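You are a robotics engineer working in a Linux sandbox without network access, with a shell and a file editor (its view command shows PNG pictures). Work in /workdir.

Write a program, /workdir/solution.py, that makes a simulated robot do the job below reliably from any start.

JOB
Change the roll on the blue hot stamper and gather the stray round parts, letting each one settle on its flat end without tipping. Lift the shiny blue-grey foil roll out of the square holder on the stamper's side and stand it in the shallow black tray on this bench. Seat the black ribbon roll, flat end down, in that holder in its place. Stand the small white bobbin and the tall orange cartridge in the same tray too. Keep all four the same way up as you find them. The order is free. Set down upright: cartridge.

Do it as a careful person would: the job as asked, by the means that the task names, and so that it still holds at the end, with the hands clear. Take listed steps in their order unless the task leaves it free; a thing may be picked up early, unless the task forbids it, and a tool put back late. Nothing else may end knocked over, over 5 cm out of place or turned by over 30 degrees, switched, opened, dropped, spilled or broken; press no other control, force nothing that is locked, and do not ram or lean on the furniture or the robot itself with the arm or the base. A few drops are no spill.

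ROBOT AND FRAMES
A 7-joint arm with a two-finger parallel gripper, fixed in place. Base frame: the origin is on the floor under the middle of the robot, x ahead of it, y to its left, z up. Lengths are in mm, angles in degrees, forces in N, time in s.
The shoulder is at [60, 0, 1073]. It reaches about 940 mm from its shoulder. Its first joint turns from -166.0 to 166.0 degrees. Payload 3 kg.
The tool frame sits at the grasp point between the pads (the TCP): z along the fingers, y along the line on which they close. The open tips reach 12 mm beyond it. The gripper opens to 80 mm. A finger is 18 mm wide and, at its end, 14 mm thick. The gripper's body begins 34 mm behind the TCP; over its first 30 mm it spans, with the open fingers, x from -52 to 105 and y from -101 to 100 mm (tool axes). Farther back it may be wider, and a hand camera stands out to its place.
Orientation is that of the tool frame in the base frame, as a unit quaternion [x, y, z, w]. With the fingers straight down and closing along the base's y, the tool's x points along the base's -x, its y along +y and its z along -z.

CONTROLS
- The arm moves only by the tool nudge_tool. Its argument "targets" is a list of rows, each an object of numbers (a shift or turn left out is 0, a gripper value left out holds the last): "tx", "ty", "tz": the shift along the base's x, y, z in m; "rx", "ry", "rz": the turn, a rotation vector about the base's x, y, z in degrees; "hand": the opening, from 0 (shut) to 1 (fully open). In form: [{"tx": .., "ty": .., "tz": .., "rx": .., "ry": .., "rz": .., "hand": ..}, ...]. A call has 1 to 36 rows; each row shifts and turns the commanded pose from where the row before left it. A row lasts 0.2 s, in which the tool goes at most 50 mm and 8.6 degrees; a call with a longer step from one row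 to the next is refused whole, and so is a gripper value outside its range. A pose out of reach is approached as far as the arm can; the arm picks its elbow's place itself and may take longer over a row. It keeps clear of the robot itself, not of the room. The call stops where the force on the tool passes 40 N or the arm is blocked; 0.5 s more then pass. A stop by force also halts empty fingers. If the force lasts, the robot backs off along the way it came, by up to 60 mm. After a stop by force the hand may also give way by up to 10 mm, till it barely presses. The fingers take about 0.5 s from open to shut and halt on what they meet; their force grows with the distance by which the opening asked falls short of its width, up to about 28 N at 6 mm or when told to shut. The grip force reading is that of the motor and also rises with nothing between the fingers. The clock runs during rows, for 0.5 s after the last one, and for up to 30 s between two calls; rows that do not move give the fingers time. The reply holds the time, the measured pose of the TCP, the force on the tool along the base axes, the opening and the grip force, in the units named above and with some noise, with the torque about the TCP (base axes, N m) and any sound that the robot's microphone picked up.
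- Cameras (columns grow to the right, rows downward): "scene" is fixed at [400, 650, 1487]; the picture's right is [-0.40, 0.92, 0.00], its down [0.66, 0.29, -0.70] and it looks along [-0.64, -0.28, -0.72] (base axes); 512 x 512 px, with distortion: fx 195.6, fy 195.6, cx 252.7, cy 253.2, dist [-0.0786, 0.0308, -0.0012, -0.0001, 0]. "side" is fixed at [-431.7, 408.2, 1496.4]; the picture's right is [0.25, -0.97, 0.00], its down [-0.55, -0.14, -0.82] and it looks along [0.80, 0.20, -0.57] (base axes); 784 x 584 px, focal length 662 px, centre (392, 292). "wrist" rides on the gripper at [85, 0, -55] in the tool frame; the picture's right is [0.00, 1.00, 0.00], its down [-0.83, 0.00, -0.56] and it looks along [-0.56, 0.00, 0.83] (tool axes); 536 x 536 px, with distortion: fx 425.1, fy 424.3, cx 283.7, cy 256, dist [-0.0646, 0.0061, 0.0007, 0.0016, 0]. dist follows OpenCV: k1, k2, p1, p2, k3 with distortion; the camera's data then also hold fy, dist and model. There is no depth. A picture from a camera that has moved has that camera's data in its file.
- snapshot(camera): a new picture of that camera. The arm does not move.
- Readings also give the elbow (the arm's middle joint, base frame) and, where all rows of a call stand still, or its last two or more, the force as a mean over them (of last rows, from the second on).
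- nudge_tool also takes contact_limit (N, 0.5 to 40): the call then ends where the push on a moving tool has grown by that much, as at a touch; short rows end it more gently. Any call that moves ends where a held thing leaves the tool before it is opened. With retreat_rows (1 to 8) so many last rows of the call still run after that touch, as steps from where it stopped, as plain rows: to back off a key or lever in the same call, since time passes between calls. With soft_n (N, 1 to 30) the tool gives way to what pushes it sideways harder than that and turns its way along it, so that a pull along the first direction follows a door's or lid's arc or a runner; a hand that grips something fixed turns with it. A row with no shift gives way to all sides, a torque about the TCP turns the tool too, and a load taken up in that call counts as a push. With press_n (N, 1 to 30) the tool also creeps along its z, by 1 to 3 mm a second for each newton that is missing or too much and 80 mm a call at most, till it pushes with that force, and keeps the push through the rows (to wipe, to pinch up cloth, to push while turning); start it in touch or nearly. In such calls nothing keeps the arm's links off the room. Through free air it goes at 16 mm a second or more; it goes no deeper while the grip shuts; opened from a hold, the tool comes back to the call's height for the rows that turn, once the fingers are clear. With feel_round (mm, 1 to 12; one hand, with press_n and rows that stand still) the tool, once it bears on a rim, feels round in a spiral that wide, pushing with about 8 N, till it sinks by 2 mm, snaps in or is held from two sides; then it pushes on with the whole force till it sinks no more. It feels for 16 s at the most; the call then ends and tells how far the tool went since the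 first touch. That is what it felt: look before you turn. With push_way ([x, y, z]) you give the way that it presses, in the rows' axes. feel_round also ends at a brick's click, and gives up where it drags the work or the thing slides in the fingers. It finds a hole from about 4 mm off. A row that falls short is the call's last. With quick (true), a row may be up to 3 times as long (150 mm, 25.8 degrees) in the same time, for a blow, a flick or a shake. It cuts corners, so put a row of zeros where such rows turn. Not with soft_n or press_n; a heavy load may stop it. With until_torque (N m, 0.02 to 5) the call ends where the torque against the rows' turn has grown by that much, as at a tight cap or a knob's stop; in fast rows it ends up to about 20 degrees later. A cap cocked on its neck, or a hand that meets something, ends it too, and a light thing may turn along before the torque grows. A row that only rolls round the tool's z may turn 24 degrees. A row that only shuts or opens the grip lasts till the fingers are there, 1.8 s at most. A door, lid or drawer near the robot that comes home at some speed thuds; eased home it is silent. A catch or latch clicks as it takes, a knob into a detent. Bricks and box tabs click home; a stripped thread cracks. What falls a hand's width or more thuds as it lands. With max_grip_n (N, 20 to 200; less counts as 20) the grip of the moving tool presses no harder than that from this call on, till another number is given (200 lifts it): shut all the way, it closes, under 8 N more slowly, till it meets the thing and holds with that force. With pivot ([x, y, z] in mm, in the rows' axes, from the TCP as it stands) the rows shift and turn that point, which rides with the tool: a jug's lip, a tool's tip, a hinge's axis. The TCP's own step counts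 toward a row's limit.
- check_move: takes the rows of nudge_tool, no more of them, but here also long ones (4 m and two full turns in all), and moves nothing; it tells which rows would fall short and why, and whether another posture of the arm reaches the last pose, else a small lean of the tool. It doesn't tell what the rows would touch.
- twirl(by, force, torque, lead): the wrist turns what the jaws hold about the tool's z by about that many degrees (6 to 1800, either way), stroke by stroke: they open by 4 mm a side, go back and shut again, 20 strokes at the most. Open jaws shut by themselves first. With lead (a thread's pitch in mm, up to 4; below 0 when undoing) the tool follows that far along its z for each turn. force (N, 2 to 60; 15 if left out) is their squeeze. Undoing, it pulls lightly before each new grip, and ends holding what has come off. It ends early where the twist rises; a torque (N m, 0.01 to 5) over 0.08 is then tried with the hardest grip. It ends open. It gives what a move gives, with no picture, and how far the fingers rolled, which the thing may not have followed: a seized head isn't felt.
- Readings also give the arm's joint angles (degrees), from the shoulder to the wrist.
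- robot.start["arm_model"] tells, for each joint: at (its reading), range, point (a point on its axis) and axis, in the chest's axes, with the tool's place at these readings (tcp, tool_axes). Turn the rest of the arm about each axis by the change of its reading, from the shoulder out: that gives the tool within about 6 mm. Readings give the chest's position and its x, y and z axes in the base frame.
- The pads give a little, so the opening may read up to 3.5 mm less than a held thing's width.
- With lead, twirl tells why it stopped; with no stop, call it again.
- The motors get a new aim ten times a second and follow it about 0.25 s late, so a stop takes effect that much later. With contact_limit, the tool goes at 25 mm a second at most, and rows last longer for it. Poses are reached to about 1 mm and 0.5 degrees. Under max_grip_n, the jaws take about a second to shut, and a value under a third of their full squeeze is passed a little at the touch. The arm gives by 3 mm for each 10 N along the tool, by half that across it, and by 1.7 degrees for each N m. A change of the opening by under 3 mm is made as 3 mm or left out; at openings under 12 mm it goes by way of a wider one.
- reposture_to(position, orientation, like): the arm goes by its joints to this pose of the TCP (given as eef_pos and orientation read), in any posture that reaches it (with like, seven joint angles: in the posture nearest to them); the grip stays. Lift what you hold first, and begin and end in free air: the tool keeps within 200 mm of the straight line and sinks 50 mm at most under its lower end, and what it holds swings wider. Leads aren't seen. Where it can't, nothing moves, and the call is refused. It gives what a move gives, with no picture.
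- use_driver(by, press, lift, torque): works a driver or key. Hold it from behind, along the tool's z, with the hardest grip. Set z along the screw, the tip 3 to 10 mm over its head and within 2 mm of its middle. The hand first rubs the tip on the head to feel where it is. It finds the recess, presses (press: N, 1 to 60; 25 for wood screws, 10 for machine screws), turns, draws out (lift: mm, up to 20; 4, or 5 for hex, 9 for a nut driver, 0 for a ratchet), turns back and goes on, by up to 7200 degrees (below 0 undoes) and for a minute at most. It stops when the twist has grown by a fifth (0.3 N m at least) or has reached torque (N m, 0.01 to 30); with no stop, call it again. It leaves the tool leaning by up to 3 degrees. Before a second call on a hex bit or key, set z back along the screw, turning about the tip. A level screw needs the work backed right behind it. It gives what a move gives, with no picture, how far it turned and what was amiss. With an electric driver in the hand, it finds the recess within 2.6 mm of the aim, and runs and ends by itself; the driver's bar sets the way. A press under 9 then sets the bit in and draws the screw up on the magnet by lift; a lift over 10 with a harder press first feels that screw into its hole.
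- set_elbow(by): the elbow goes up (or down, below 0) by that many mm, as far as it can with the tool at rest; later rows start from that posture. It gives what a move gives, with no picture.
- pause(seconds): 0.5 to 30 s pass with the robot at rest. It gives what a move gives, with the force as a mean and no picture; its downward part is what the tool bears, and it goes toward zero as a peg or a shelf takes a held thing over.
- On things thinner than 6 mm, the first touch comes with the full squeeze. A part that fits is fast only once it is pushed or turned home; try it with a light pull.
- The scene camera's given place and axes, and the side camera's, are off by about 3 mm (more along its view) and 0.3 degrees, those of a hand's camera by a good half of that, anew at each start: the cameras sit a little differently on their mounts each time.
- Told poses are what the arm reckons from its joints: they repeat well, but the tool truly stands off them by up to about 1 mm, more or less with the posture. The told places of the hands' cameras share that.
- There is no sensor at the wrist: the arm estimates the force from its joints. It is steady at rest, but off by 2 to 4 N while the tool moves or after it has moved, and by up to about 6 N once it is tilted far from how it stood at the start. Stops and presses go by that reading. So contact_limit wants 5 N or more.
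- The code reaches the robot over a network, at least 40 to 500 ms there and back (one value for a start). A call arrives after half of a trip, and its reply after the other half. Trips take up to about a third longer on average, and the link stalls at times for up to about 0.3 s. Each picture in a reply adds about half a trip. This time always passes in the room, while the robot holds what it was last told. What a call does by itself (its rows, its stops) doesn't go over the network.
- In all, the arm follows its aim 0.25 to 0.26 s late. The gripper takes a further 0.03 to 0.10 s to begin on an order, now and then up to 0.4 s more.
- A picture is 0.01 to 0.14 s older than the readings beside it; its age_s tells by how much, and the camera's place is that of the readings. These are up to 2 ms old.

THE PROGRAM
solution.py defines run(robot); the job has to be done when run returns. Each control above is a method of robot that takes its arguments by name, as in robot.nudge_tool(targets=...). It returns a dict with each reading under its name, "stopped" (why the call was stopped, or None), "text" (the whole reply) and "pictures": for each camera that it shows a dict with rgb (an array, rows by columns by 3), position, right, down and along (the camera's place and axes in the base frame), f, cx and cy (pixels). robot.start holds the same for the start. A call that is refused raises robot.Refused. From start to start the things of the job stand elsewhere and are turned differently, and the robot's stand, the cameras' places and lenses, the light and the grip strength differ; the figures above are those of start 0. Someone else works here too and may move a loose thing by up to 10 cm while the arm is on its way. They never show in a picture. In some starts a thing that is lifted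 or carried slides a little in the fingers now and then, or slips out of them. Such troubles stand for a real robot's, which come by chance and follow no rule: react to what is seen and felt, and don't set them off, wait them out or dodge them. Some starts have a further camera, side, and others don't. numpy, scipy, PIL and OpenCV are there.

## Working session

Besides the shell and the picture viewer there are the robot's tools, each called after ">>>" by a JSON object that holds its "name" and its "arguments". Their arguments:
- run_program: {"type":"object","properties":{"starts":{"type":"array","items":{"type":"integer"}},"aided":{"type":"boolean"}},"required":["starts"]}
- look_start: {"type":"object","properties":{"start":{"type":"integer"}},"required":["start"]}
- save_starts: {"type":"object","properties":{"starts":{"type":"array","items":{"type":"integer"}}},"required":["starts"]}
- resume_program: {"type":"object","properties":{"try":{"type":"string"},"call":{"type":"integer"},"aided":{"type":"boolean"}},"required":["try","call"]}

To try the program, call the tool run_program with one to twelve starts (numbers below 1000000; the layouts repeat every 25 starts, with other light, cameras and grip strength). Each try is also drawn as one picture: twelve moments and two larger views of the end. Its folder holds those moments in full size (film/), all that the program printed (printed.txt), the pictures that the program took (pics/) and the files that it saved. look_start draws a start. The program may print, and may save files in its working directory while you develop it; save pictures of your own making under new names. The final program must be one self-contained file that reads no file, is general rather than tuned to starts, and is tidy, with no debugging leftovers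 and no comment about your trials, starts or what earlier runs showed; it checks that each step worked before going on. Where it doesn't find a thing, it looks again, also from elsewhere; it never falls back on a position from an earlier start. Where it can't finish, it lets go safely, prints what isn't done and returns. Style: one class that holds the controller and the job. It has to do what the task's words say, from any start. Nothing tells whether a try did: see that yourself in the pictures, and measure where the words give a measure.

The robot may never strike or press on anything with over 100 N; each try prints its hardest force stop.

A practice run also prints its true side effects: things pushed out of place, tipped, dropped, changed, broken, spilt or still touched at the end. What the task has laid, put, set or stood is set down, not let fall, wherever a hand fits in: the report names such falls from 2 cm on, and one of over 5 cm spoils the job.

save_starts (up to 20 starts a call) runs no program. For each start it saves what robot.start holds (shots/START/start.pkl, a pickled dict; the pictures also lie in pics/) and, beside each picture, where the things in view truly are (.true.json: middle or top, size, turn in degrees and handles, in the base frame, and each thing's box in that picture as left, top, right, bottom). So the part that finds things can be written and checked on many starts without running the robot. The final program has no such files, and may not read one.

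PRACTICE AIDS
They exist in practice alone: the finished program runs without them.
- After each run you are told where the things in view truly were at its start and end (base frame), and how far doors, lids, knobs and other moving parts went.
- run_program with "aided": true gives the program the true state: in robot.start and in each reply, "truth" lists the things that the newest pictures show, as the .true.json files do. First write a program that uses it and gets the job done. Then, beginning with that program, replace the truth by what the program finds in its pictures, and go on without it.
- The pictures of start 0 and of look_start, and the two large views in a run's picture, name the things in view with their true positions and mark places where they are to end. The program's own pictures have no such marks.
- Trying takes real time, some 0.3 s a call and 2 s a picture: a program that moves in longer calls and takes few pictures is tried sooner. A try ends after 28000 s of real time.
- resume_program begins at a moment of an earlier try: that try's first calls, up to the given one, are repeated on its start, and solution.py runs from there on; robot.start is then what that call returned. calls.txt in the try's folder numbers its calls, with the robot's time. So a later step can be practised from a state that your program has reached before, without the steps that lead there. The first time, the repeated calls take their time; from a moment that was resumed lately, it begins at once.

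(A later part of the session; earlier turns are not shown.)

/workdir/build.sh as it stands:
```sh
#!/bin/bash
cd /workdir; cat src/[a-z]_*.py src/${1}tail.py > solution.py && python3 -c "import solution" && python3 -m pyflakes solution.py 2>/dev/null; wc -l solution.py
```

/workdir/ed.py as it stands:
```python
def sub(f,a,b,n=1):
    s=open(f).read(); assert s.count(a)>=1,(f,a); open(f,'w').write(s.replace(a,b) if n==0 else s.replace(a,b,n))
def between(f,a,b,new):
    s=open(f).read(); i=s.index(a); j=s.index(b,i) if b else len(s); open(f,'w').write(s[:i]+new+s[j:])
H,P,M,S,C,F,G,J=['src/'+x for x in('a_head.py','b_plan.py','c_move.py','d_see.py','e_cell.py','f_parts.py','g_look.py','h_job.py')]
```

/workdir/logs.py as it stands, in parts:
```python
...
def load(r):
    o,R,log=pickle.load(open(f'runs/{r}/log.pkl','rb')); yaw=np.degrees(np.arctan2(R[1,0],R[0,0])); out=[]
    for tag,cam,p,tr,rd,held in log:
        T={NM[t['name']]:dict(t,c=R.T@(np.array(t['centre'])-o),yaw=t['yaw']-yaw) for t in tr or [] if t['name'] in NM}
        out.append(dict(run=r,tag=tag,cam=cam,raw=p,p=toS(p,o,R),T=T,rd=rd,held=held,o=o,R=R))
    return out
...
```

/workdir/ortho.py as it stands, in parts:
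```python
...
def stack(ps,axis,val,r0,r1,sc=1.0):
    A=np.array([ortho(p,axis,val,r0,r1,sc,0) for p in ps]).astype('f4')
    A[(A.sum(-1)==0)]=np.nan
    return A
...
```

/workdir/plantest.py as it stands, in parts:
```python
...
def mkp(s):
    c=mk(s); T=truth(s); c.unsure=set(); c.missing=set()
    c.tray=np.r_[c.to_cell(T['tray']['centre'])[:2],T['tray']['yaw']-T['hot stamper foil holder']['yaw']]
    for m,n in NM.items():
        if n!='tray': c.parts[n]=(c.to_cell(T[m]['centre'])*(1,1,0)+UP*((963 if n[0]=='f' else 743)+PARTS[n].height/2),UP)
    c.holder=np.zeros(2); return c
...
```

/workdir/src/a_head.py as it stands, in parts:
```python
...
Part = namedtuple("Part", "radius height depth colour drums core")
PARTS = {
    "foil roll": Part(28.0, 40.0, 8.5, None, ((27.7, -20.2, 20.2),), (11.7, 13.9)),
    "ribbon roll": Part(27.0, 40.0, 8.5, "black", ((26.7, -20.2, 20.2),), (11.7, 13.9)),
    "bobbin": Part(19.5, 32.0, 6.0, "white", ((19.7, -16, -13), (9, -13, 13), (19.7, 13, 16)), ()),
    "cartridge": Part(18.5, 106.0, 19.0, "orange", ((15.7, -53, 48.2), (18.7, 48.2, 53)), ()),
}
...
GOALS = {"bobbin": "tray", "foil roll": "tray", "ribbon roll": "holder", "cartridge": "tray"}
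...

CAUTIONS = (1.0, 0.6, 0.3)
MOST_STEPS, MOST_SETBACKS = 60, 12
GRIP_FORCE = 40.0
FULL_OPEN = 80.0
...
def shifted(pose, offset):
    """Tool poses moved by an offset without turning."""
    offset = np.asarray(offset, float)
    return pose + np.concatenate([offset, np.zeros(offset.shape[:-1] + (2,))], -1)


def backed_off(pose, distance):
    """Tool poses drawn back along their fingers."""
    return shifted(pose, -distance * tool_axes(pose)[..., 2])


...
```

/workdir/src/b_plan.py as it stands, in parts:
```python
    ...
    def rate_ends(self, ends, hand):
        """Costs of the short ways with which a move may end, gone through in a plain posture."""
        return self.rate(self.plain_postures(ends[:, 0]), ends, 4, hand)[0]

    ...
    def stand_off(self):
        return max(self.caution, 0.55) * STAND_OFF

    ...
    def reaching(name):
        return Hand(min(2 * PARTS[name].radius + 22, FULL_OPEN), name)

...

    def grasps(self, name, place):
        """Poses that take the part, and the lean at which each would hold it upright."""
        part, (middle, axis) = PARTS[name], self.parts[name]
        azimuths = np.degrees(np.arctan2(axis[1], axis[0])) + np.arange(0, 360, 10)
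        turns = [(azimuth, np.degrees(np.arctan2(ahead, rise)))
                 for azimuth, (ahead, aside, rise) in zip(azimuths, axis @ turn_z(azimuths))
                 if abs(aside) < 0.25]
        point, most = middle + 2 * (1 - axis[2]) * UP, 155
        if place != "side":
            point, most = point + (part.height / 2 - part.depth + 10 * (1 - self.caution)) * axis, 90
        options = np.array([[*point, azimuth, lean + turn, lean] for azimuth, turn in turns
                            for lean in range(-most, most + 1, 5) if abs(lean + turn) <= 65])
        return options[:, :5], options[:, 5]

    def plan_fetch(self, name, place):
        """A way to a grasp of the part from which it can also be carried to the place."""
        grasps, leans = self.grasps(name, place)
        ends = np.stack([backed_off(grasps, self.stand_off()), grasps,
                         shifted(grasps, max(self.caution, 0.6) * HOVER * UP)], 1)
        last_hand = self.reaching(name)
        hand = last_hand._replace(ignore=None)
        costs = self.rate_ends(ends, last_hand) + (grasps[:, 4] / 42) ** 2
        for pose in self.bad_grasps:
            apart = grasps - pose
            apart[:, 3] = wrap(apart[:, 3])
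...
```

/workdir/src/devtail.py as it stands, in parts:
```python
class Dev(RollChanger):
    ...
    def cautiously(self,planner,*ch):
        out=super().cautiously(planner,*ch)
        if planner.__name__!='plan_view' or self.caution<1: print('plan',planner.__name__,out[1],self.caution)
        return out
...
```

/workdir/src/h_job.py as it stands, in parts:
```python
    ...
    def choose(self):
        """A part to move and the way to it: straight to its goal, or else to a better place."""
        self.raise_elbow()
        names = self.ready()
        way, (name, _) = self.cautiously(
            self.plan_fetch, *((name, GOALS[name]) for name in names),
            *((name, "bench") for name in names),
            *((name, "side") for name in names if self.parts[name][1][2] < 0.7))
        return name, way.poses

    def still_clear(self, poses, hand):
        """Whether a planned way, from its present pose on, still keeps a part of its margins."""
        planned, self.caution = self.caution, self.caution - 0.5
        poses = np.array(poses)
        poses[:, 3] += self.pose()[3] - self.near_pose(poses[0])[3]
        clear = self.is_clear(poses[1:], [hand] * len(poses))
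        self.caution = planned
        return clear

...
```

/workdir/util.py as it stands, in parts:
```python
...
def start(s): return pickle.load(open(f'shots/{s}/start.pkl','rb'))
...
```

>>> {"name": "resume_program", "arguments": {"try": "runs/010_start11", "call": 31, "aided": true}}

```text
start 11: the program ran to its end; ended at 97 s after 7 calls; force stops 1, the hardest at 65 N; side effects: bobbin is still touched; picture: runs/011_start11/film.png
truly, at the start (base frame, mm): foil roll middle [330.0, -690.0, 983.0], turned 180.0 degrees; tray middle [217.0, -469.0, 754.0], turned 70.0 degrees; ribbon roll middle [50.0, -486.0, 763.0], turned 39.0 degrees; hot stamper foil holder top [330.0, -690.0, 963.0], turned 180.0 degrees; bobbin middle [38.0, -405.0, 759.0], turned 38.0 degrees; glue cartridge middle [105.0, -707.0, 796.0], turned -121.0 degrees; hot staker power switch middle [-115.0, -598.0, 1183.0], turned to 0.0 degrees (shut 0.0, open 90.0); hot staker heat dial middle [-191.0, -597.0, 1183.0], turned to -0.0 degrees (shut 0.0, open 240.0); hot stamper heat dial middle [419.0, -527.0, 1183.0], turned to 0.0 degrees (shut 0.0, open 240.0); hot staker left start button middle [-60.0, -515.0, 813.0], slid to -0.0 (shut 0.0, open 5.0); hot staker hot head middle [-157.0, -709.0, 1034.0], slid to -0.0 (shut 0.0, open 74.0)
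truly, at the end (base frame, mm): foil roll middle [330.0, -690.0, 983.0], turned 180.0 degrees; tray middle [217.0, -469.0, 754.0], turned 70.0 degrees; ribbon roll middle [50.0, -486.0, 763.0], turned 39.0 degrees; hot stamper foil holder top [330.0, -690.0, 963.0], turned 180.0 degrees; bobbin middle [37.0, -403.0, 759.0], turned 30.0 degrees; glue cartridge middle [105.0, -707.0, 796.0], turned -121.0 degrees; hot staker left start button middle [-60.0, -515.0, 813.0], slid to -0.0 (shut 0.0, open 5.0); hot staker right start button middle [-250.0, -515.0, 813.0], slid to -0.0 (shut 0.0, open 5.0); hot stamper right start button middle [360.0, -445.0, 813.0], slid to -0.0 (shut 0.0, open 5.0); hot staker hot head middle [-157.0, -709.0, 1034.0], slid to -0.0 (shut 0.0, open 74.0)
truly, parts that move: hot staker power switch turns from 0 (shut) to 90 (open) degrees: 0 at the start, 0 to 0 on the way, 0 at the end; hot staker heat dial turns from 0 (shut) to 240 (open) degrees: -0 at the start, -0 to -0 on the way, -0 at the end; hot stamper heat dial turns from 0 (shut) to 240 (open) degrees: 0 at the start, 0 to 0 on the way, 0 at the end; hot staker left start button slides from 0 (shut) to 5 (open) mm: -0 at the start, -0 to -0 on the way, -0 at the end; hot staker hot head slides from 0 (shut) to 74 (open) mm: -0 at the start, -0 to -0 on the way, -0 at the end; hot stamper hot head slides from 0 (shut) to 76 (open) mm: -0 at the start, -0 to -0 on the way, -0 at the end; hot stamper right start button slides from 0 (shut) to 5 (open) mm: -0 at the start, -0 to -0 on the way, -0 at the end; set up instruction sleeve turns from -20 (shut) to 50 (open) degrees: 0 at the start, 0 to 0 on the way, 0 at the end
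[('bobbin', [37.0, -403.0, 759.0], 0)] [37.4, -403.5, 769.1]
shut 87.8 [37.3, -403.3, 770.0] [-0.5, -0.1, -0.2] 38.2 32.8 stopped in row 1: the force on the tool passed its limit at 65 N (the readings are from after the stop); the commanded pose is now the measured one
open 89.1 [37.3, -403.5, 770.0] [-0.4, -0.1, -0.2] 61.2 0.1 None
shut 90.9 [37.3, -403.5, 770.0] [-0.4, -0.1, -0.2] 38.2 33.3 None
open 92.2 [37.3, -403.5, 770.0] [-0.5, -0.1, -0.2] 61.2 0.1 None
shut 93.9 [37.3, -403.5, 769.9] [-0.4, -0.1, -0.1] 38.2 33.2 None
open 95.2 [37.3, -403.5, 770.0] [-0.4, -0.1, -0.2] 61.2 0.0 None
shut 97.0 [37.3, -403.5, 769.9] [-0.4, -0.1, -0.1] 38.2 33.2 None
```

```bash
cd /workdir && cat > solution.py <<'E'
def run(robot):
    def n(tag,rows,**o):
        r=robot.nudge_tool(targets=rows,**o); print(tag,r['time_s'],r['eef_pos'],r['force'],r['ft_torque'],r['grip_width'],r['grasp_force'],r['stopped']); return r
    n('near',[{'hand':44/80}],max_grip_n=20)
    n('shut20',[{'hand':0}],max_grip_n=20)
    n('shut40',[{'hand':0}],max_grip_n=40)
    n('open',[{'hand':61/80}])
    import numpy as np
    from scipy.spatial.transform import Rotation as R
    y=R.from_quat(robot.start['orientation']).as_matrix()[:,1]
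    for k,d in enumerate((2,-4,6,-8)):
        n('side',[dict(tx=y[0]*d/1000,ty=y[1]*d/1000),{}])
        n('near',[{'hand':44/80}],max_grip_n=20)
        n('shut20',[{'hand':0}],max_grip_n=20)
        n('open',[{'hand':61/80}])
    for k,d in enumerate((4,2,-4,6,-8)):
        n('side',[dict(tx=y[0]*d/1000,ty=y[1]*d/1000),{}])
        n('shut40',[{'hand':0}],max_grip_n=40)
        n('open',[{'hand':61/80}])
E
```

```text
(no output)
```

>>> {"name": "resume_program", "arguments": {"try": "runs/010_start11", "call": 31}}

```text
start 11: the program ran to its end; ended at 136 s after 35 calls; force stops 1, the hardest at 200 N; side effects: none; picture: runs/012_start11/film.png
truly, at the start (base frame, mm): foil roll middle [330.0, -690.0, 983.0], turned 180.0 degrees; tray middle [217.0, -469.0, 754.0], turned 70.0 degrees; ribbon roll middle [50.0, -486.0, 763.0], turned 39.0 degrees; hot stamper foil holder top [330.0, -690.0, 963.0], turned 180.0 degrees; bobbin middle [38.0, -405.0, 759.0], turned 38.0 degrees; glue cartridge middle [105.0, -707.0, 796.0], turned -121.0 degrees; hot staker power switch middle [-115.0, -598.0, 1183.0], turned to 0.0 degrees (shut 0.0, open 90.0); hot staker heat dial middle [-191.0, -597.0, 1183.0], turned to -0.0 degrees (shut 0.0, open 240.0); hot stamper heat dial middle [419.0, -527.0, 1183.0], turned to 0.0 degrees (shut 0.0, open 240.0); hot staker left start button middle [-60.0, -515.0, 813.0], slid to -0.0 (shut 0.0, open 5.0); hot staker hot head middle [-157.0, -709.0, 1034.0], slid to -0.0 (shut 0.0, open 74.0)
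truly, at the end (base frame, mm): foil roll middle [330.0, -690.0, 983.0], turned 180.0 degrees; tray middle [217.0, -469.0, 754.0], turned 70.0 degrees; ribbon roll middle [50.0, -486.0, 763.0], turned 39.0 degrees; hot stamper foil holder top [330.0, -690.0, 963.0], turned 180.0 degrees; bobbin middle [35.0, -398.0, 759.0], turned 29.0 degrees; glue cartridge middle [105.0, -707.0, 796.0], turned -121.0 degrees; hot staker left start button middle [-60.0, -515.0, 813.0], slid to -0.0 (shut 0.0, open 5.0); hot staker right start button middle [-250.0, -515.0, 813.0], slid to -0.0 (shut 0.0, open 5.0); hot stamper right start button middle [360.0, -445.0, 813.0], slid to -0.0 (shut 0.0, open 5.0); hot staker hot head middle [-157.0, -709.0, 1034.0], slid to -0.0 (shut 0.0, open 74.0)
truly, parts that move: hot staker power switch turns from 0 (shut) to 90 (open) degrees: 0 at the start, 0 to 0 on the way, 0 at the end; hot staker heat dial turns from 0 (shut) to 240 (open) degrees: -0 at the start, -0 to -0 on the way, -0 at the end; hot stamper heat dial turns from 0 (shut) to 240 (open) degrees: 0 at the start, 0 to 0 on the way, 0 at the end; hot staker left start button slides from 0 (shut) to 5 (open) mm: -0 at the start, -0 to -0 on the way, -0 at the end; hot staker hot head slides from 0 (shut) to 74 (open) mm: -0 at the start, -0 to -0 on the way, -0 at the end; hot staker right start button slides from 0 (shut) to 5 (open) mm: -0 at the start, -0 to -0 on the way, -0 at the end; hot stamper right start button slides from 0 (shut) to 5 (open) mm: -0 at the start, -0 to -0 on the way, -0 at the end
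he tool passed its limit at 200 N (the readings are from after the stop); the commanded pose is now the measured one
open 97.1 [38.4, -403.9, 769.9] [-0.3, -0.9, 0.6] [0.2, 0.03, 0.02] 60.8 0.1 None
side 98.3 [34.5, -401.8, 770.2] [-0.8, -1.2, 0.4] [0.3, -0.02, -0.07] 60.8 0.1 None
near 99.8 [34.6, -401.8, 770.1] [-0.7, -1.2, 0.4] [0.31, -0.01, -0.06] 44.0 0.1 None
shut20 101.3 [34.6, -401.8, 770.0] [-0.5, -1.3, 0.6] [0.3, 0.0, -0.08] 38.4 19.1 None
open 102.6 [34.6, -401.8, 770.0] [-0.5, -1.3, 0.6] [0.3, 0.0, -0.08] 61.2 0.0 None
side 103.9 [39.5, -404.8, 769.8] [-0.6, -0.6, 0.9] [0.14, -0.01, -0.08] 61.2 0.0 None
near 105.6 [39.4, -404.9, 769.9] [-0.6, -0.6, 0.9] [0.14, -0.01, -0.07] 44.2 0.1 None
shut20 107.1 [39.4, -404.9, 769.9] [-0.5, -0.6, 0.9] [0.15, 0.0, -0.08] 38.2 19.2 None
open 108.3 [39.5, -404.9, 769.9] [-0.5, -0.7, 0.9] [0.16, -0.01, -0.08] 61.2 0.1 None
side 109.6 [33.2, -401.3, 770.2] [-0.6, -0.8, 0.8] [0.21, 0.08, -0.07] 61.2 0.1 None
near 111.3 [33.2, -401.2, 770.1] [-0.7, -0.9, 0.7] [0.22, 0.07, -0.07] 44.2 0.1 None
shut20 112.6 [33.2, -401.2, 770.1] [-0.6, -0.8, 0.8] [0.2, 0.07, -0.07] 38.2 18.0 None
open 113.9 [33.2, -401.2, 770.1] [-0.6, -0.8, 0.8] [0.21, 0.07, -0.07] 61.2 0.1 None
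side 115.1 [36.5, -403.7, 770.0] [-1.3, -0.6, 0.6] [0.2, -0.01, -0.03] 61.2 0.1 None
shut40 116.9 [36.4, -403.7, 770.1] [-1.3, -0.5, 0.6] [0.2, 0.0, -0.03] 38.0 32.5 None
open 118.2 [36.4, -403.7, 770.1] [-1.3, -0.5, 0.7] [0.19, 0.0, -0.03] 61.0 0.2 None
side 119.4 [38.3, -404.2, 770.0] [-0.8, -0.5, 0.6] [0.1, 0.02, -0.03] 61.0 0.0 None
shut40 121.3 [38.3, -404.2, 770.1] [-0.8, -0.4, 0.6] [0.09, 0.01, -0.02] 38.0 32.6 None
open 122.5 [38.3, -404.2, 770.1] [-0.8, -0.5, 0.5] [0.11, 0.02, -0.03] 61.0 0.0 None
side 123.8 [34.5, -402.3, 770.1] [0.0, -0.4, 0.7] [0.1, 0.09, -0.04] 61.0 0.1 None
shut40 125.7 [34.7, -402.3, 769.9] [0.0, -0.3, 0.7] [0.1, 0.08, -0.05] 38.0 32.9 None
open 126.9 [34.6, -402.3, 770.0] [0.1, -0.4, 0.7] [0.1, 0.09, -0.05] 61.0 0.0 None
side 128.3 [40.0, -405.1, 770.0] [-0.7, 0.1, 0.8] [0.01, -0.04, -0.1] 61.0 0.1 None
shut40 130.1 [40.0, -405.2, 770.0] [-0.7, 0.1, 0.9] [0.03, -0.04, -0.11] 38.0 32.8 None
open 131.3 [40.0, -405.2, 770.1] [-0.6, 0.1, 0.8] [0.03, -0.03, -0.1] 61.0 0.0 None
side 132.6 [32.9, -401.9, 770.1] [-0.1, -0.4, 0.3] [0.18, 0.0, -0.09] 61.0 0.1 None
shut40 134.5 [32.9, -401.9, 770.0] [-0.2, -0.3, 0.4] [0.18, 0.01, -0.08] 38.0 33.2 None
open 135.8 [32.9, -401.9, 770.1] [-0.1, -0.3, 0.4] [0.17, 0.0, -0.09] 61.0 0.1 None
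```

```bash
cd /workdir && head -9 runs/012_start11/printed.txt | cut -c1-200; grep -h "force stops" -r runs/*/*.txt | head; python3 - <<'E'
import json,glob
for f in sorted(glob.glob('/workdir/shots/11/pics/*.true.json'))[:1]:
    for t in json.load(open(f)) if isinstance(json.load(open(f)),list) else json.load(open(f)).get('things',[]):
        if t['name'] in('bobbin','ribbon roll','glue cartridge'): print(t)
E
ls runs/012_start11 runs/012_start11/film; ls runs/010_start11/pics | sed -n 1,30p
```

```text
near 88.0 [37.0, -403.2, 769.1] [-0.6, 0.0, 0.6] [0.07, -0.1, -0.06] 44.2 0.0 None
shut20 89.3 [37.0, -403.2, 769.1] [-0.6, 0.0, 0.5] [0.07, -0.09, -0.04] 38.8 19.4 None
shut40 90.3 [37.0, -403.2, 769.1] [-0.6, 0.0, 0.5] [0.08, -0.1, -0.05] 38.8 33.2 None
open 91.6 [37.0, -403.2, 769.1] [-0.6, 0.0, 0.5] [0.08, -0.09, -0.04] 60.8 0.0 None
side 93.1 [38.6, -404.2, 769.1] [-0.6, -0.1, 0.1] [-0.02, -0.08, 0.01] 60.8 0.0 None
near 94.5 [38.5, -404.2, 769.2] [-0.6, -0.1, 0.1] [-0.03, -0.07, 0.01] 43.6 0.1 None
shut20 95.8 [38.5, -403.9, 770.0] [-0.4, -0.6, 0.6] [0.17, 0.03, 0.01] 38.8 17.5 stopped in row 1: the force on the tool passed its limit at 200 N (the readings are from after the stop); the commanded
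open 97.1 [38.4, -403.9, 769.9] [-0.3, -0.9, 0.6] [0.2, 0.03, 0.02] 60.8 0.1 None
side 98.3 [34.5, -401.8, 770.2] [-0.8, -1.2, 0.4] [0.3, -0.02, -0.07] 60.8 0.1 None
{'name': 'ribbon roll', 'centre': [50.0, -486.0, 763.0], 'size': [54.0, 54.0, 40.0], 'yaw': 39.0, 'tilt': 0, 'foot_top_z': [743.0, 783.0], 'box': [232, 266, 248, 282]}
{'name': 'bobbin', 'centre': [38.0, -405.0, 759.0], 'size': [39.0, 39.0, 32.0], 'yaw': 38.0, 'tilt': 0, 'foot_top_z': [743.0, 775.0], 'box': [226, 248, 237, 261]}
{'name': 'glue cartridge', 'centre': [105.0, -707.0, 796.0], 'size': [37.0, 37.0, 106.0], 'yaw': -121.0, 'tilt': 0, 'foot_top_z': [743.0, 849.0], 'box': [267, 328, 281, 341]}
runs/012_start11:
calls.txt
film
film.png
pics
printed.txt
solution.py

runs/012_start11/film:
00_86s.png
01_92s.png
02_97s.png
03_97s.png
04_103s.png
05_108s.png
06_115s.png
07_121s.png
08_128s.png
09_128s.png
10_136s.png
11_136s.png
000_scene.json
000_scene.png
000_side.json
000_side.png
000_wrist.json
000_wrist.png
003_wrist.json
003_wrist.png
010_wrist.json
010_wrist.png
015_wrist.json
015_wrist.png
017_wrist.json
017_wrist.png
020_wrist.json
020_wrist.png
022_wrist.json
022_wrist.png
029_wrist.json
029_wrist.png
032_wrist.json
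032_wrist.png
037_wrist.json
037_wrist.png
039_wrist.json
039_wrist.png
042_wrist.json
042_wrist.png
044_wrist.json
044_wrist.png
```

```bash
cd /workdir && python3 -c "import mujoco" ; grep -h " fetch " runs/00[5-9]*/dbg.txt runs/010*/dbg.txt | grep -oE "w3[789]\.[0-9]" | sort | uniq -c; cat > solution.py <<'E'
import numpy as np
from scipy.spatial.transform import Rotation as R
def run(robot):
    st={'r':robot.start}
    def n(rows,**o):
        st['r']=robot.nudge_tool(targets=rows,**o); return st['r']
    def rot(): return R.from_quat(st['r']['orientation'])
    def go(dp,rv,k=1):
        n([dict(zip(('tx','ty','tz','rx','ry','rz'),(np.r_[dp/1000,rv]/k).tolist()))]*k+[{}])
    lean=0
    for depth,dl in ((11,0),(16,0),(9,-20),(9,15)):
        y=rot().as_matrix()[:,1]
        go(np.array([0,0,775-depth-st['r']['eef_pos'][2]]),y*(dl-lean),8); lean=dl
        out=[]; w=38.8; sgn=1
        for k in range(14):
            y=rot().as_matrix()[:,1]
            go(y*(1.5 if k%2 else -1.5)+np.array([0,0,775-depth-st['r']['eef_pos'][2]]),np.array([0,0,sgn*(11 if k%3 else 7)*(w<38.7)]),3)
            if k%2 and w<38.7: sgn=-sgn
            r=n([{'hand':0}],max_grip_n=40); w=r['grip_width']; out.append(w)
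            n([{'hand':52/80}])
            if r['stopped']: out.append(r['stopped'][40:66]); break
        print(depth,dl,out)
E
```

```text
      1 w37.2
      1 w37.3
      3 w37.4
      1 w37.5
      1 w37.6
      3 w37.7
      1 w37.8
      2 w37.9
      1 w38.0
      3 w38.1
      1 w38.2
      1 w38.4
      1 w38.6
      1 w38.8
      2 w38.9
      1 w39.0
      1 w39.2
      3 w39.3
      2 w39.4
      2 w39.6
      1 w39.8
```

>>> {"name": "resume_program", "arguments": {"try": "runs/010_start11", "call": 31}}

```text
start 11: the program ran to its end; ended at 354 s after 172 calls; force stops 0; side effects: none; picture: runs/013_start11/film.png
truly, at the start (base frame, mm): foil roll middle [330.0, -690.0, 983.0], turned 180.0 degrees; tray middle [217.0, -469.0, 754.0], turned 70.0 degrees; ribbon roll middle [50.0, -486.0, 763.0], turned 39.0 degrees; hot stamper foil holder top [330.0, -690.0, 963.0], turned 180.0 degrees; bobbin middle [38.0, -405.0, 759.0], turned 38.0 degrees; glue cartridge middle [105.0, -707.0, 796.0], turned -121.0 degrees; hot staker power switch middle [-115.0, -598.0, 1183.0], turned to 0.0 degrees (shut 0.0, open 90.0); hot staker heat dial middle [-191.0, -597.0, 1183.0], turned to -0.0 degrees (shut 0.0, open 240.0); hot stamper heat dial middle [419.0, -527.0, 1183.0], turned to 0.0 degrees (shut 0.0, open 240.0); hot staker left start button middle [-60.0, -515.0, 813.0], slid to -0.0 (shut 0.0, open 5.0); hot staker hot head middle [-157.0, -709.0, 1034.0], slid to -0.0 (shut 0.0, open 74.0)
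truly, at the end (base frame, mm): foil roll middle [330.0, -690.0, 983.0], turned 180.0 degrees; tray middle [217.0, -469.0, 754.0], turned 70.0 degrees; ribbon roll middle [50.0, -486.0, 763.0], turned 39.0 degrees; hot stamper foil holder top [330.0, -690.0, 963.0], turned 180.0 degrees; bobbin middle [37.0, -403.0, 759.0], turned 44.0 degrees; glue cartridge middle [105.0, -707.0, 796.0], turned -121.0 degrees; hot staker left start button middle [-60.0, -515.0, 813.0], slid to -0.0 (shut 0.0, open 5.0); hot staker right start button middle [-250.0, -515.0, 813.0], slid to -0.0 (shut 0.0, open 5.0); hot stamper right start button middle [360.0, -445.0, 813.0], slid to -0.0 (shut 0.0, open 5.0)
truly, parts that move: hot staker power switch turns from 0 (shut) to 90 (open) degrees: 0 at the start, 0 to 0 on the way, 0 at the end; hot staker heat dial turns from 0 (shut) to 240 (open) degrees: -0 at the start, -0 to -0 on the way, -0 at the end; hot stamper heat dial turns from 0 (shut) to 240 (open) degrees: 0 at the start, 0 to 0 on the way, 0 at the end; hot staker left start button slides from 0 (shut) to 5 (open) mm: -0 at the start, -0 to -0 on the way, -0 at the end; hot staker hot head slides from 0 (shut) to 74 (open) mm: -0 at the start, -0 to -0 on the way, -0 at the end; hot staker right start button slides from 0 (shut) to 5 (open) mm: -0 at the start, -0 to -0 on the way, -0 at the end; hot stamper right start button slides from 0 (shut) to 5 (open) mm: -0 at the start, -0 to -0 on the way, -0 at the end
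11 0 [38.8, 38.8, 38.6, 39.6, 39.2, 39.2, 39.2, 39.0, 38.8, 38.8, 38.6, 39.8, 39.8, 39.8]
16 0 [39.6, 39.6, 39.6, 39.6, 39.4, 39.2, 39.2, 39.0, 38.8, 38.8, 38.6, 39.8, 39.8, 39.8]
9 -20 [39.8, 39.8, 39.6, 39.6, 39.6, 39.4, 39.2, 39.2, 39.2, 39.2, 38.8, 38.8, 38.8, 38.6]
9 15 [38.8, 38.8, 38.6, 39.2, 39.2, 39.2, 39.2, 39.2, 39.2, 39.0, 38.8, 38.8, 38.8, 38.6]
```

```bash
cd /workdir && export OMP_NUM_THREADS=1 && cat > /tmp/l20.py <<'E'
import sys; sys.path.insert(0,'/workdir')
from plantest import *
for s,n in ((20,'bobbin'),(24,'ribbon roll'),(23,'ribbon roll'),(12,'ribbon roll'),(0,'foil roll'),(6,'foil roll'),(19,'foil roll')):
    c=mkp(s); print(s,n,c.parts[n][0].round())
    for c.caution in (1,.6,.3):
        row=[]
        for d in (12,11,10,8.5,6,4,2,0,-1):
            PARTS[n]=PARTS[n]._replace(depth=d+10*(1-c.caution))
            g,l=c.grasps(n,'tray')
            ends=np.stack([backed_off(g,c.stand_off()),g,shifted(g,max(c.caution,.6)*HOVER*UP)],1)
            row.append((d,int(np.isfinite(c.rate_ends(ends,c.reaching(n))).sum())))
        print('  ',c.caution,row)
E
python3 /tmp/l20.py
```

```text
20 bobbin [339. -63. 759.]
   1 [(12, 0), (11, 0), (10, 0), (8.5, 0), (6, 0), (4, 0), (2, 0), (0, 0), (-1, 2)]
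   0.6 [(12, 0), (11, 0), (10, 0), (8.5, 0), (6, 0), (4, 0), (2, 0), (0, 2), (-1, 2)]
   0.3 [(12, 0), (11, 0), (10, 0), (8.5, 0), (6, 0), (4, 0), (2, 2), (0, 2), (-1, 2)]
24 ribbon roll [ 561. -246.  763.]
   1 [(12, 0), (11, 0), (10, 0), (8.5, 0), (6, 0), (4, 0), (2, 0), (0, 0), (-1, 0)]
   0.6 [(12, 2), (11, 2), (10, 2), (8.5, 2), (6, 2), (4, 2), (2, 3), (0, 3), (-1, 3)]
   0.3 [(12, 8), (11, 8), (10, 9), (8.5, 7), (6, 7), (4, 5), (2, 5), (0, 5), (-1, 6)]
23 ribbon roll [ 471. -244.  763.]
   1 [(12, 0), (11, 0), (10, 0), (8.5, 0), (6, 0), (4, 0), (2, 0), (0, 0), (-1, 0)]
   0.6 [(12, 11), (11, 11), (10, 11), (8.5, 11), (6, 10), (4, 12), (2, 10), (0, 10), (-1, 10)]
   0.3 [(12, 23), (11, 23), (10, 24), (8.5, 23), (6, 19), (4, 18), (2, 18), (0, 18), (-1, 14)]
12 ribbon roll [ 481. -257.  763.]
   1 [(12, 38), (11, 38), (10, 39), (8.5, 38), (6, 42), (4, 42), (2, 42), (0, 40), (-1, 46)]
   0.6 [(12, 78), (11, 76), (10, 80), (8.5, 82), (6, 81), (4, 85), (2, 90), (0, 90), (-1, 94)]
   0.3 [(12, 101), (11, 105), (10, 108), (8.5, 110), (6, 107), (4, 118), (2, 120), (0, 119), (-1, 123)]
0 foil roll [  0.   0. 983.]
   1 [(12, 27), (11, 34), (10, 35), (8.5, 35), (6, 36), (4, 36), (2, 37), (0, 37), (-1, 36)]
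   0.6 [(12, 39), (11, 39), (10, 39), (8.5, 39), (6, 40), (4, 40), (2, 40), (0, 40), (-1, 40)]
   0.3 [(12, 43), (11, 43), (10, 43), (8.5, 43), (6, 43), (4, 43), (2, 43), (0, 43), (-1, 43)]
6 foil roll [  0.   0. 983.]
   1 [(12, 18), (11, 22), (10, 24), (8.5, 25), (6, 26), (4, 27), (2, 27), (0, 28), (-1, 28)]
   0.6 [(12, 31), (11, 31), (10, 31), (8.5, 31), (6, 33), (4, 33), (2, 33), (0, 33), (-1, 33)]
   0.3 [(12, 37), (11, 37), (10, 37), (8.5, 37), (6, 37), (4, 37), (2, 37), (0, 37), (-1, 37)]
19 foil roll [  0.   0. 983.]
   1 [(12, 28), (11, 33), (10, 33), (8.5, 33), (6, 34), (4, 34), (2, 35), (0, 35), (-1, 34)]
   0.6 [(12, 38), (11, 38), (10, 38), (8.5, 38), (6, 40), (4, 40), (2, 40), (0, 40), (-1, 40)]
   0.3 [(12, 45), (11, 45), (10, 45), (8.5, 45), (6, 45), (4, 45), (2, 45), (0, 45), (-1, 45)]
```

```bash
cd /workdir && cat > /tmp/e.py <<'E'
import sys; sys.path.insert(0,'/workdir')
from ed import *
sub(H,'Part(28.0, 40.0, 8.5,','Part(28.0, 40.0, 10.5,')
sub(H,'Part(27.0, 40.0, 8.5,','Part(27.0, 40.0, 10.5,')
sub(H,'Part(19.5, 32.0, 6.0,','Part(19.5, 32.0, 12.0,')
sub(H,'''CAUTIONS = (1.0, 0.6, 0.3)
''','''CAUTIONS = (1.0, 0.6, 0.3)
SHALLOW_DEPTHS = (3.0, -1.0)  # for a part that stands too close to a machine for a full grasp
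''')
sub(P,'def grasps(self, name, place):','def grasps(self, name, place, depth):')
sub(P,'point + (part.height / 2 - part.depth + 10 * (1 - self.caution)) * axis, 90','point + (part.height / 2 - depth) * axis, 90')
sub(P,'def plan_fetch(self, name, place):','def plan_fetch(self, name, place, depth):')
sub(P,'self.grasps(name, place)','self.grasps(name, place, depth)')
between(J,'        way, (name, _) = self.cautiously(\n','        return name, way.poses','''        moves = [(name, GOALS[name]) for name in names] + [(name, "bench") for name in names]
        way, (name, *_) = self.cautiously(
            self.plan_fetch,
            *((name, place, depth) for name, place in moves
              for depth in (PARTS[name].depth, *SHALLOW_DEPTHS)),
            *((name, "side", None) for name in names if self.parts[name][1][2] < 0.7))
''')
sub(J,'self.caution, self.caution - 0.5','self.caution, max(self.caution - 0.7, -0.2)')
E
python3 /tmp/e.py && ./build.sh dev && export OMP_NUM_THREADS=1 && (timeout 560 python3 plantest.py '[20,23,24,12,19,18]' > /tmp/p1.txt 2>&1 & timeout 560 python3 plantest.py '[0,1,2,4,6,14]' > /tmp/p2.txt 2>&1; wait); cat /tmp/p1.txt /tmp/p2.txt; sed -i 's/\[:70\]/[:90]/' src/devtail.py; ./build.sh dev
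```

```text
1675 solution.py
20: bob>t C0.3,1.0 l-40 h52,40| foi>t l35 h264,59| rib>h l35 h42,238| car>t l-30 h38,40|  14s
23: bob>t l-25 h38,48| foi>t l20 h262,45| rib>h C0.6,1.0 l35 h40,220| car>t l-15 h40,46|  14s
24: bob>t l5 h39,47| foi>t l25 h264,42| rib>h C0.3,0.3 l35 h46,209| car>t l5 h38,44|  20s
12: bob>t l-25 h47,40| foi>t l25 h268,43| rib>h C0.6,1.0 l-50 h43,261| car>t l35 h37,40|  16s
19: bob>t l-5 h38,46| foi>t l30 h256,182| rib>h l-50 h78,244| car>t l15 h39,38|  15s
18: bob>t l20 h40,48| foi>t l25 h268,106| rib>h l-55 h41,240| car>t l45 h38,49|  14s
0: bob>t l-5 h37,42| foi>t l35 h256,46| rib>h l25 h86,279| car>t l25 h34,41|  14s
1: bob>t l-20 h44,49| foi>t l30 h258,74| rib>h l45 h106,264| car>t l5 h37,42|  14s
2: bob>t l-15 h39,48| foi>t l45 h284,190| rib>h l-50 h117,261| car>t l-15 h40,50|  14s
4: bob>t l0 h37,41| foi>t C0.6,1.0 l35 h262,40| rib>h C0.6,0.3 l-45 h155,247| car>t l15 h38,50|  17s
6: bob>t l-10 h40,46| foi>t l45 h269,170| rib>h l40 h92,253| car>t l-35 h38,42|  14s
14: bob>t l-20 h43,43| foi>t l35 h262,45| rib>h l40 h160,255| car>t l0 h38,38|  14s
1675 solution.py
```

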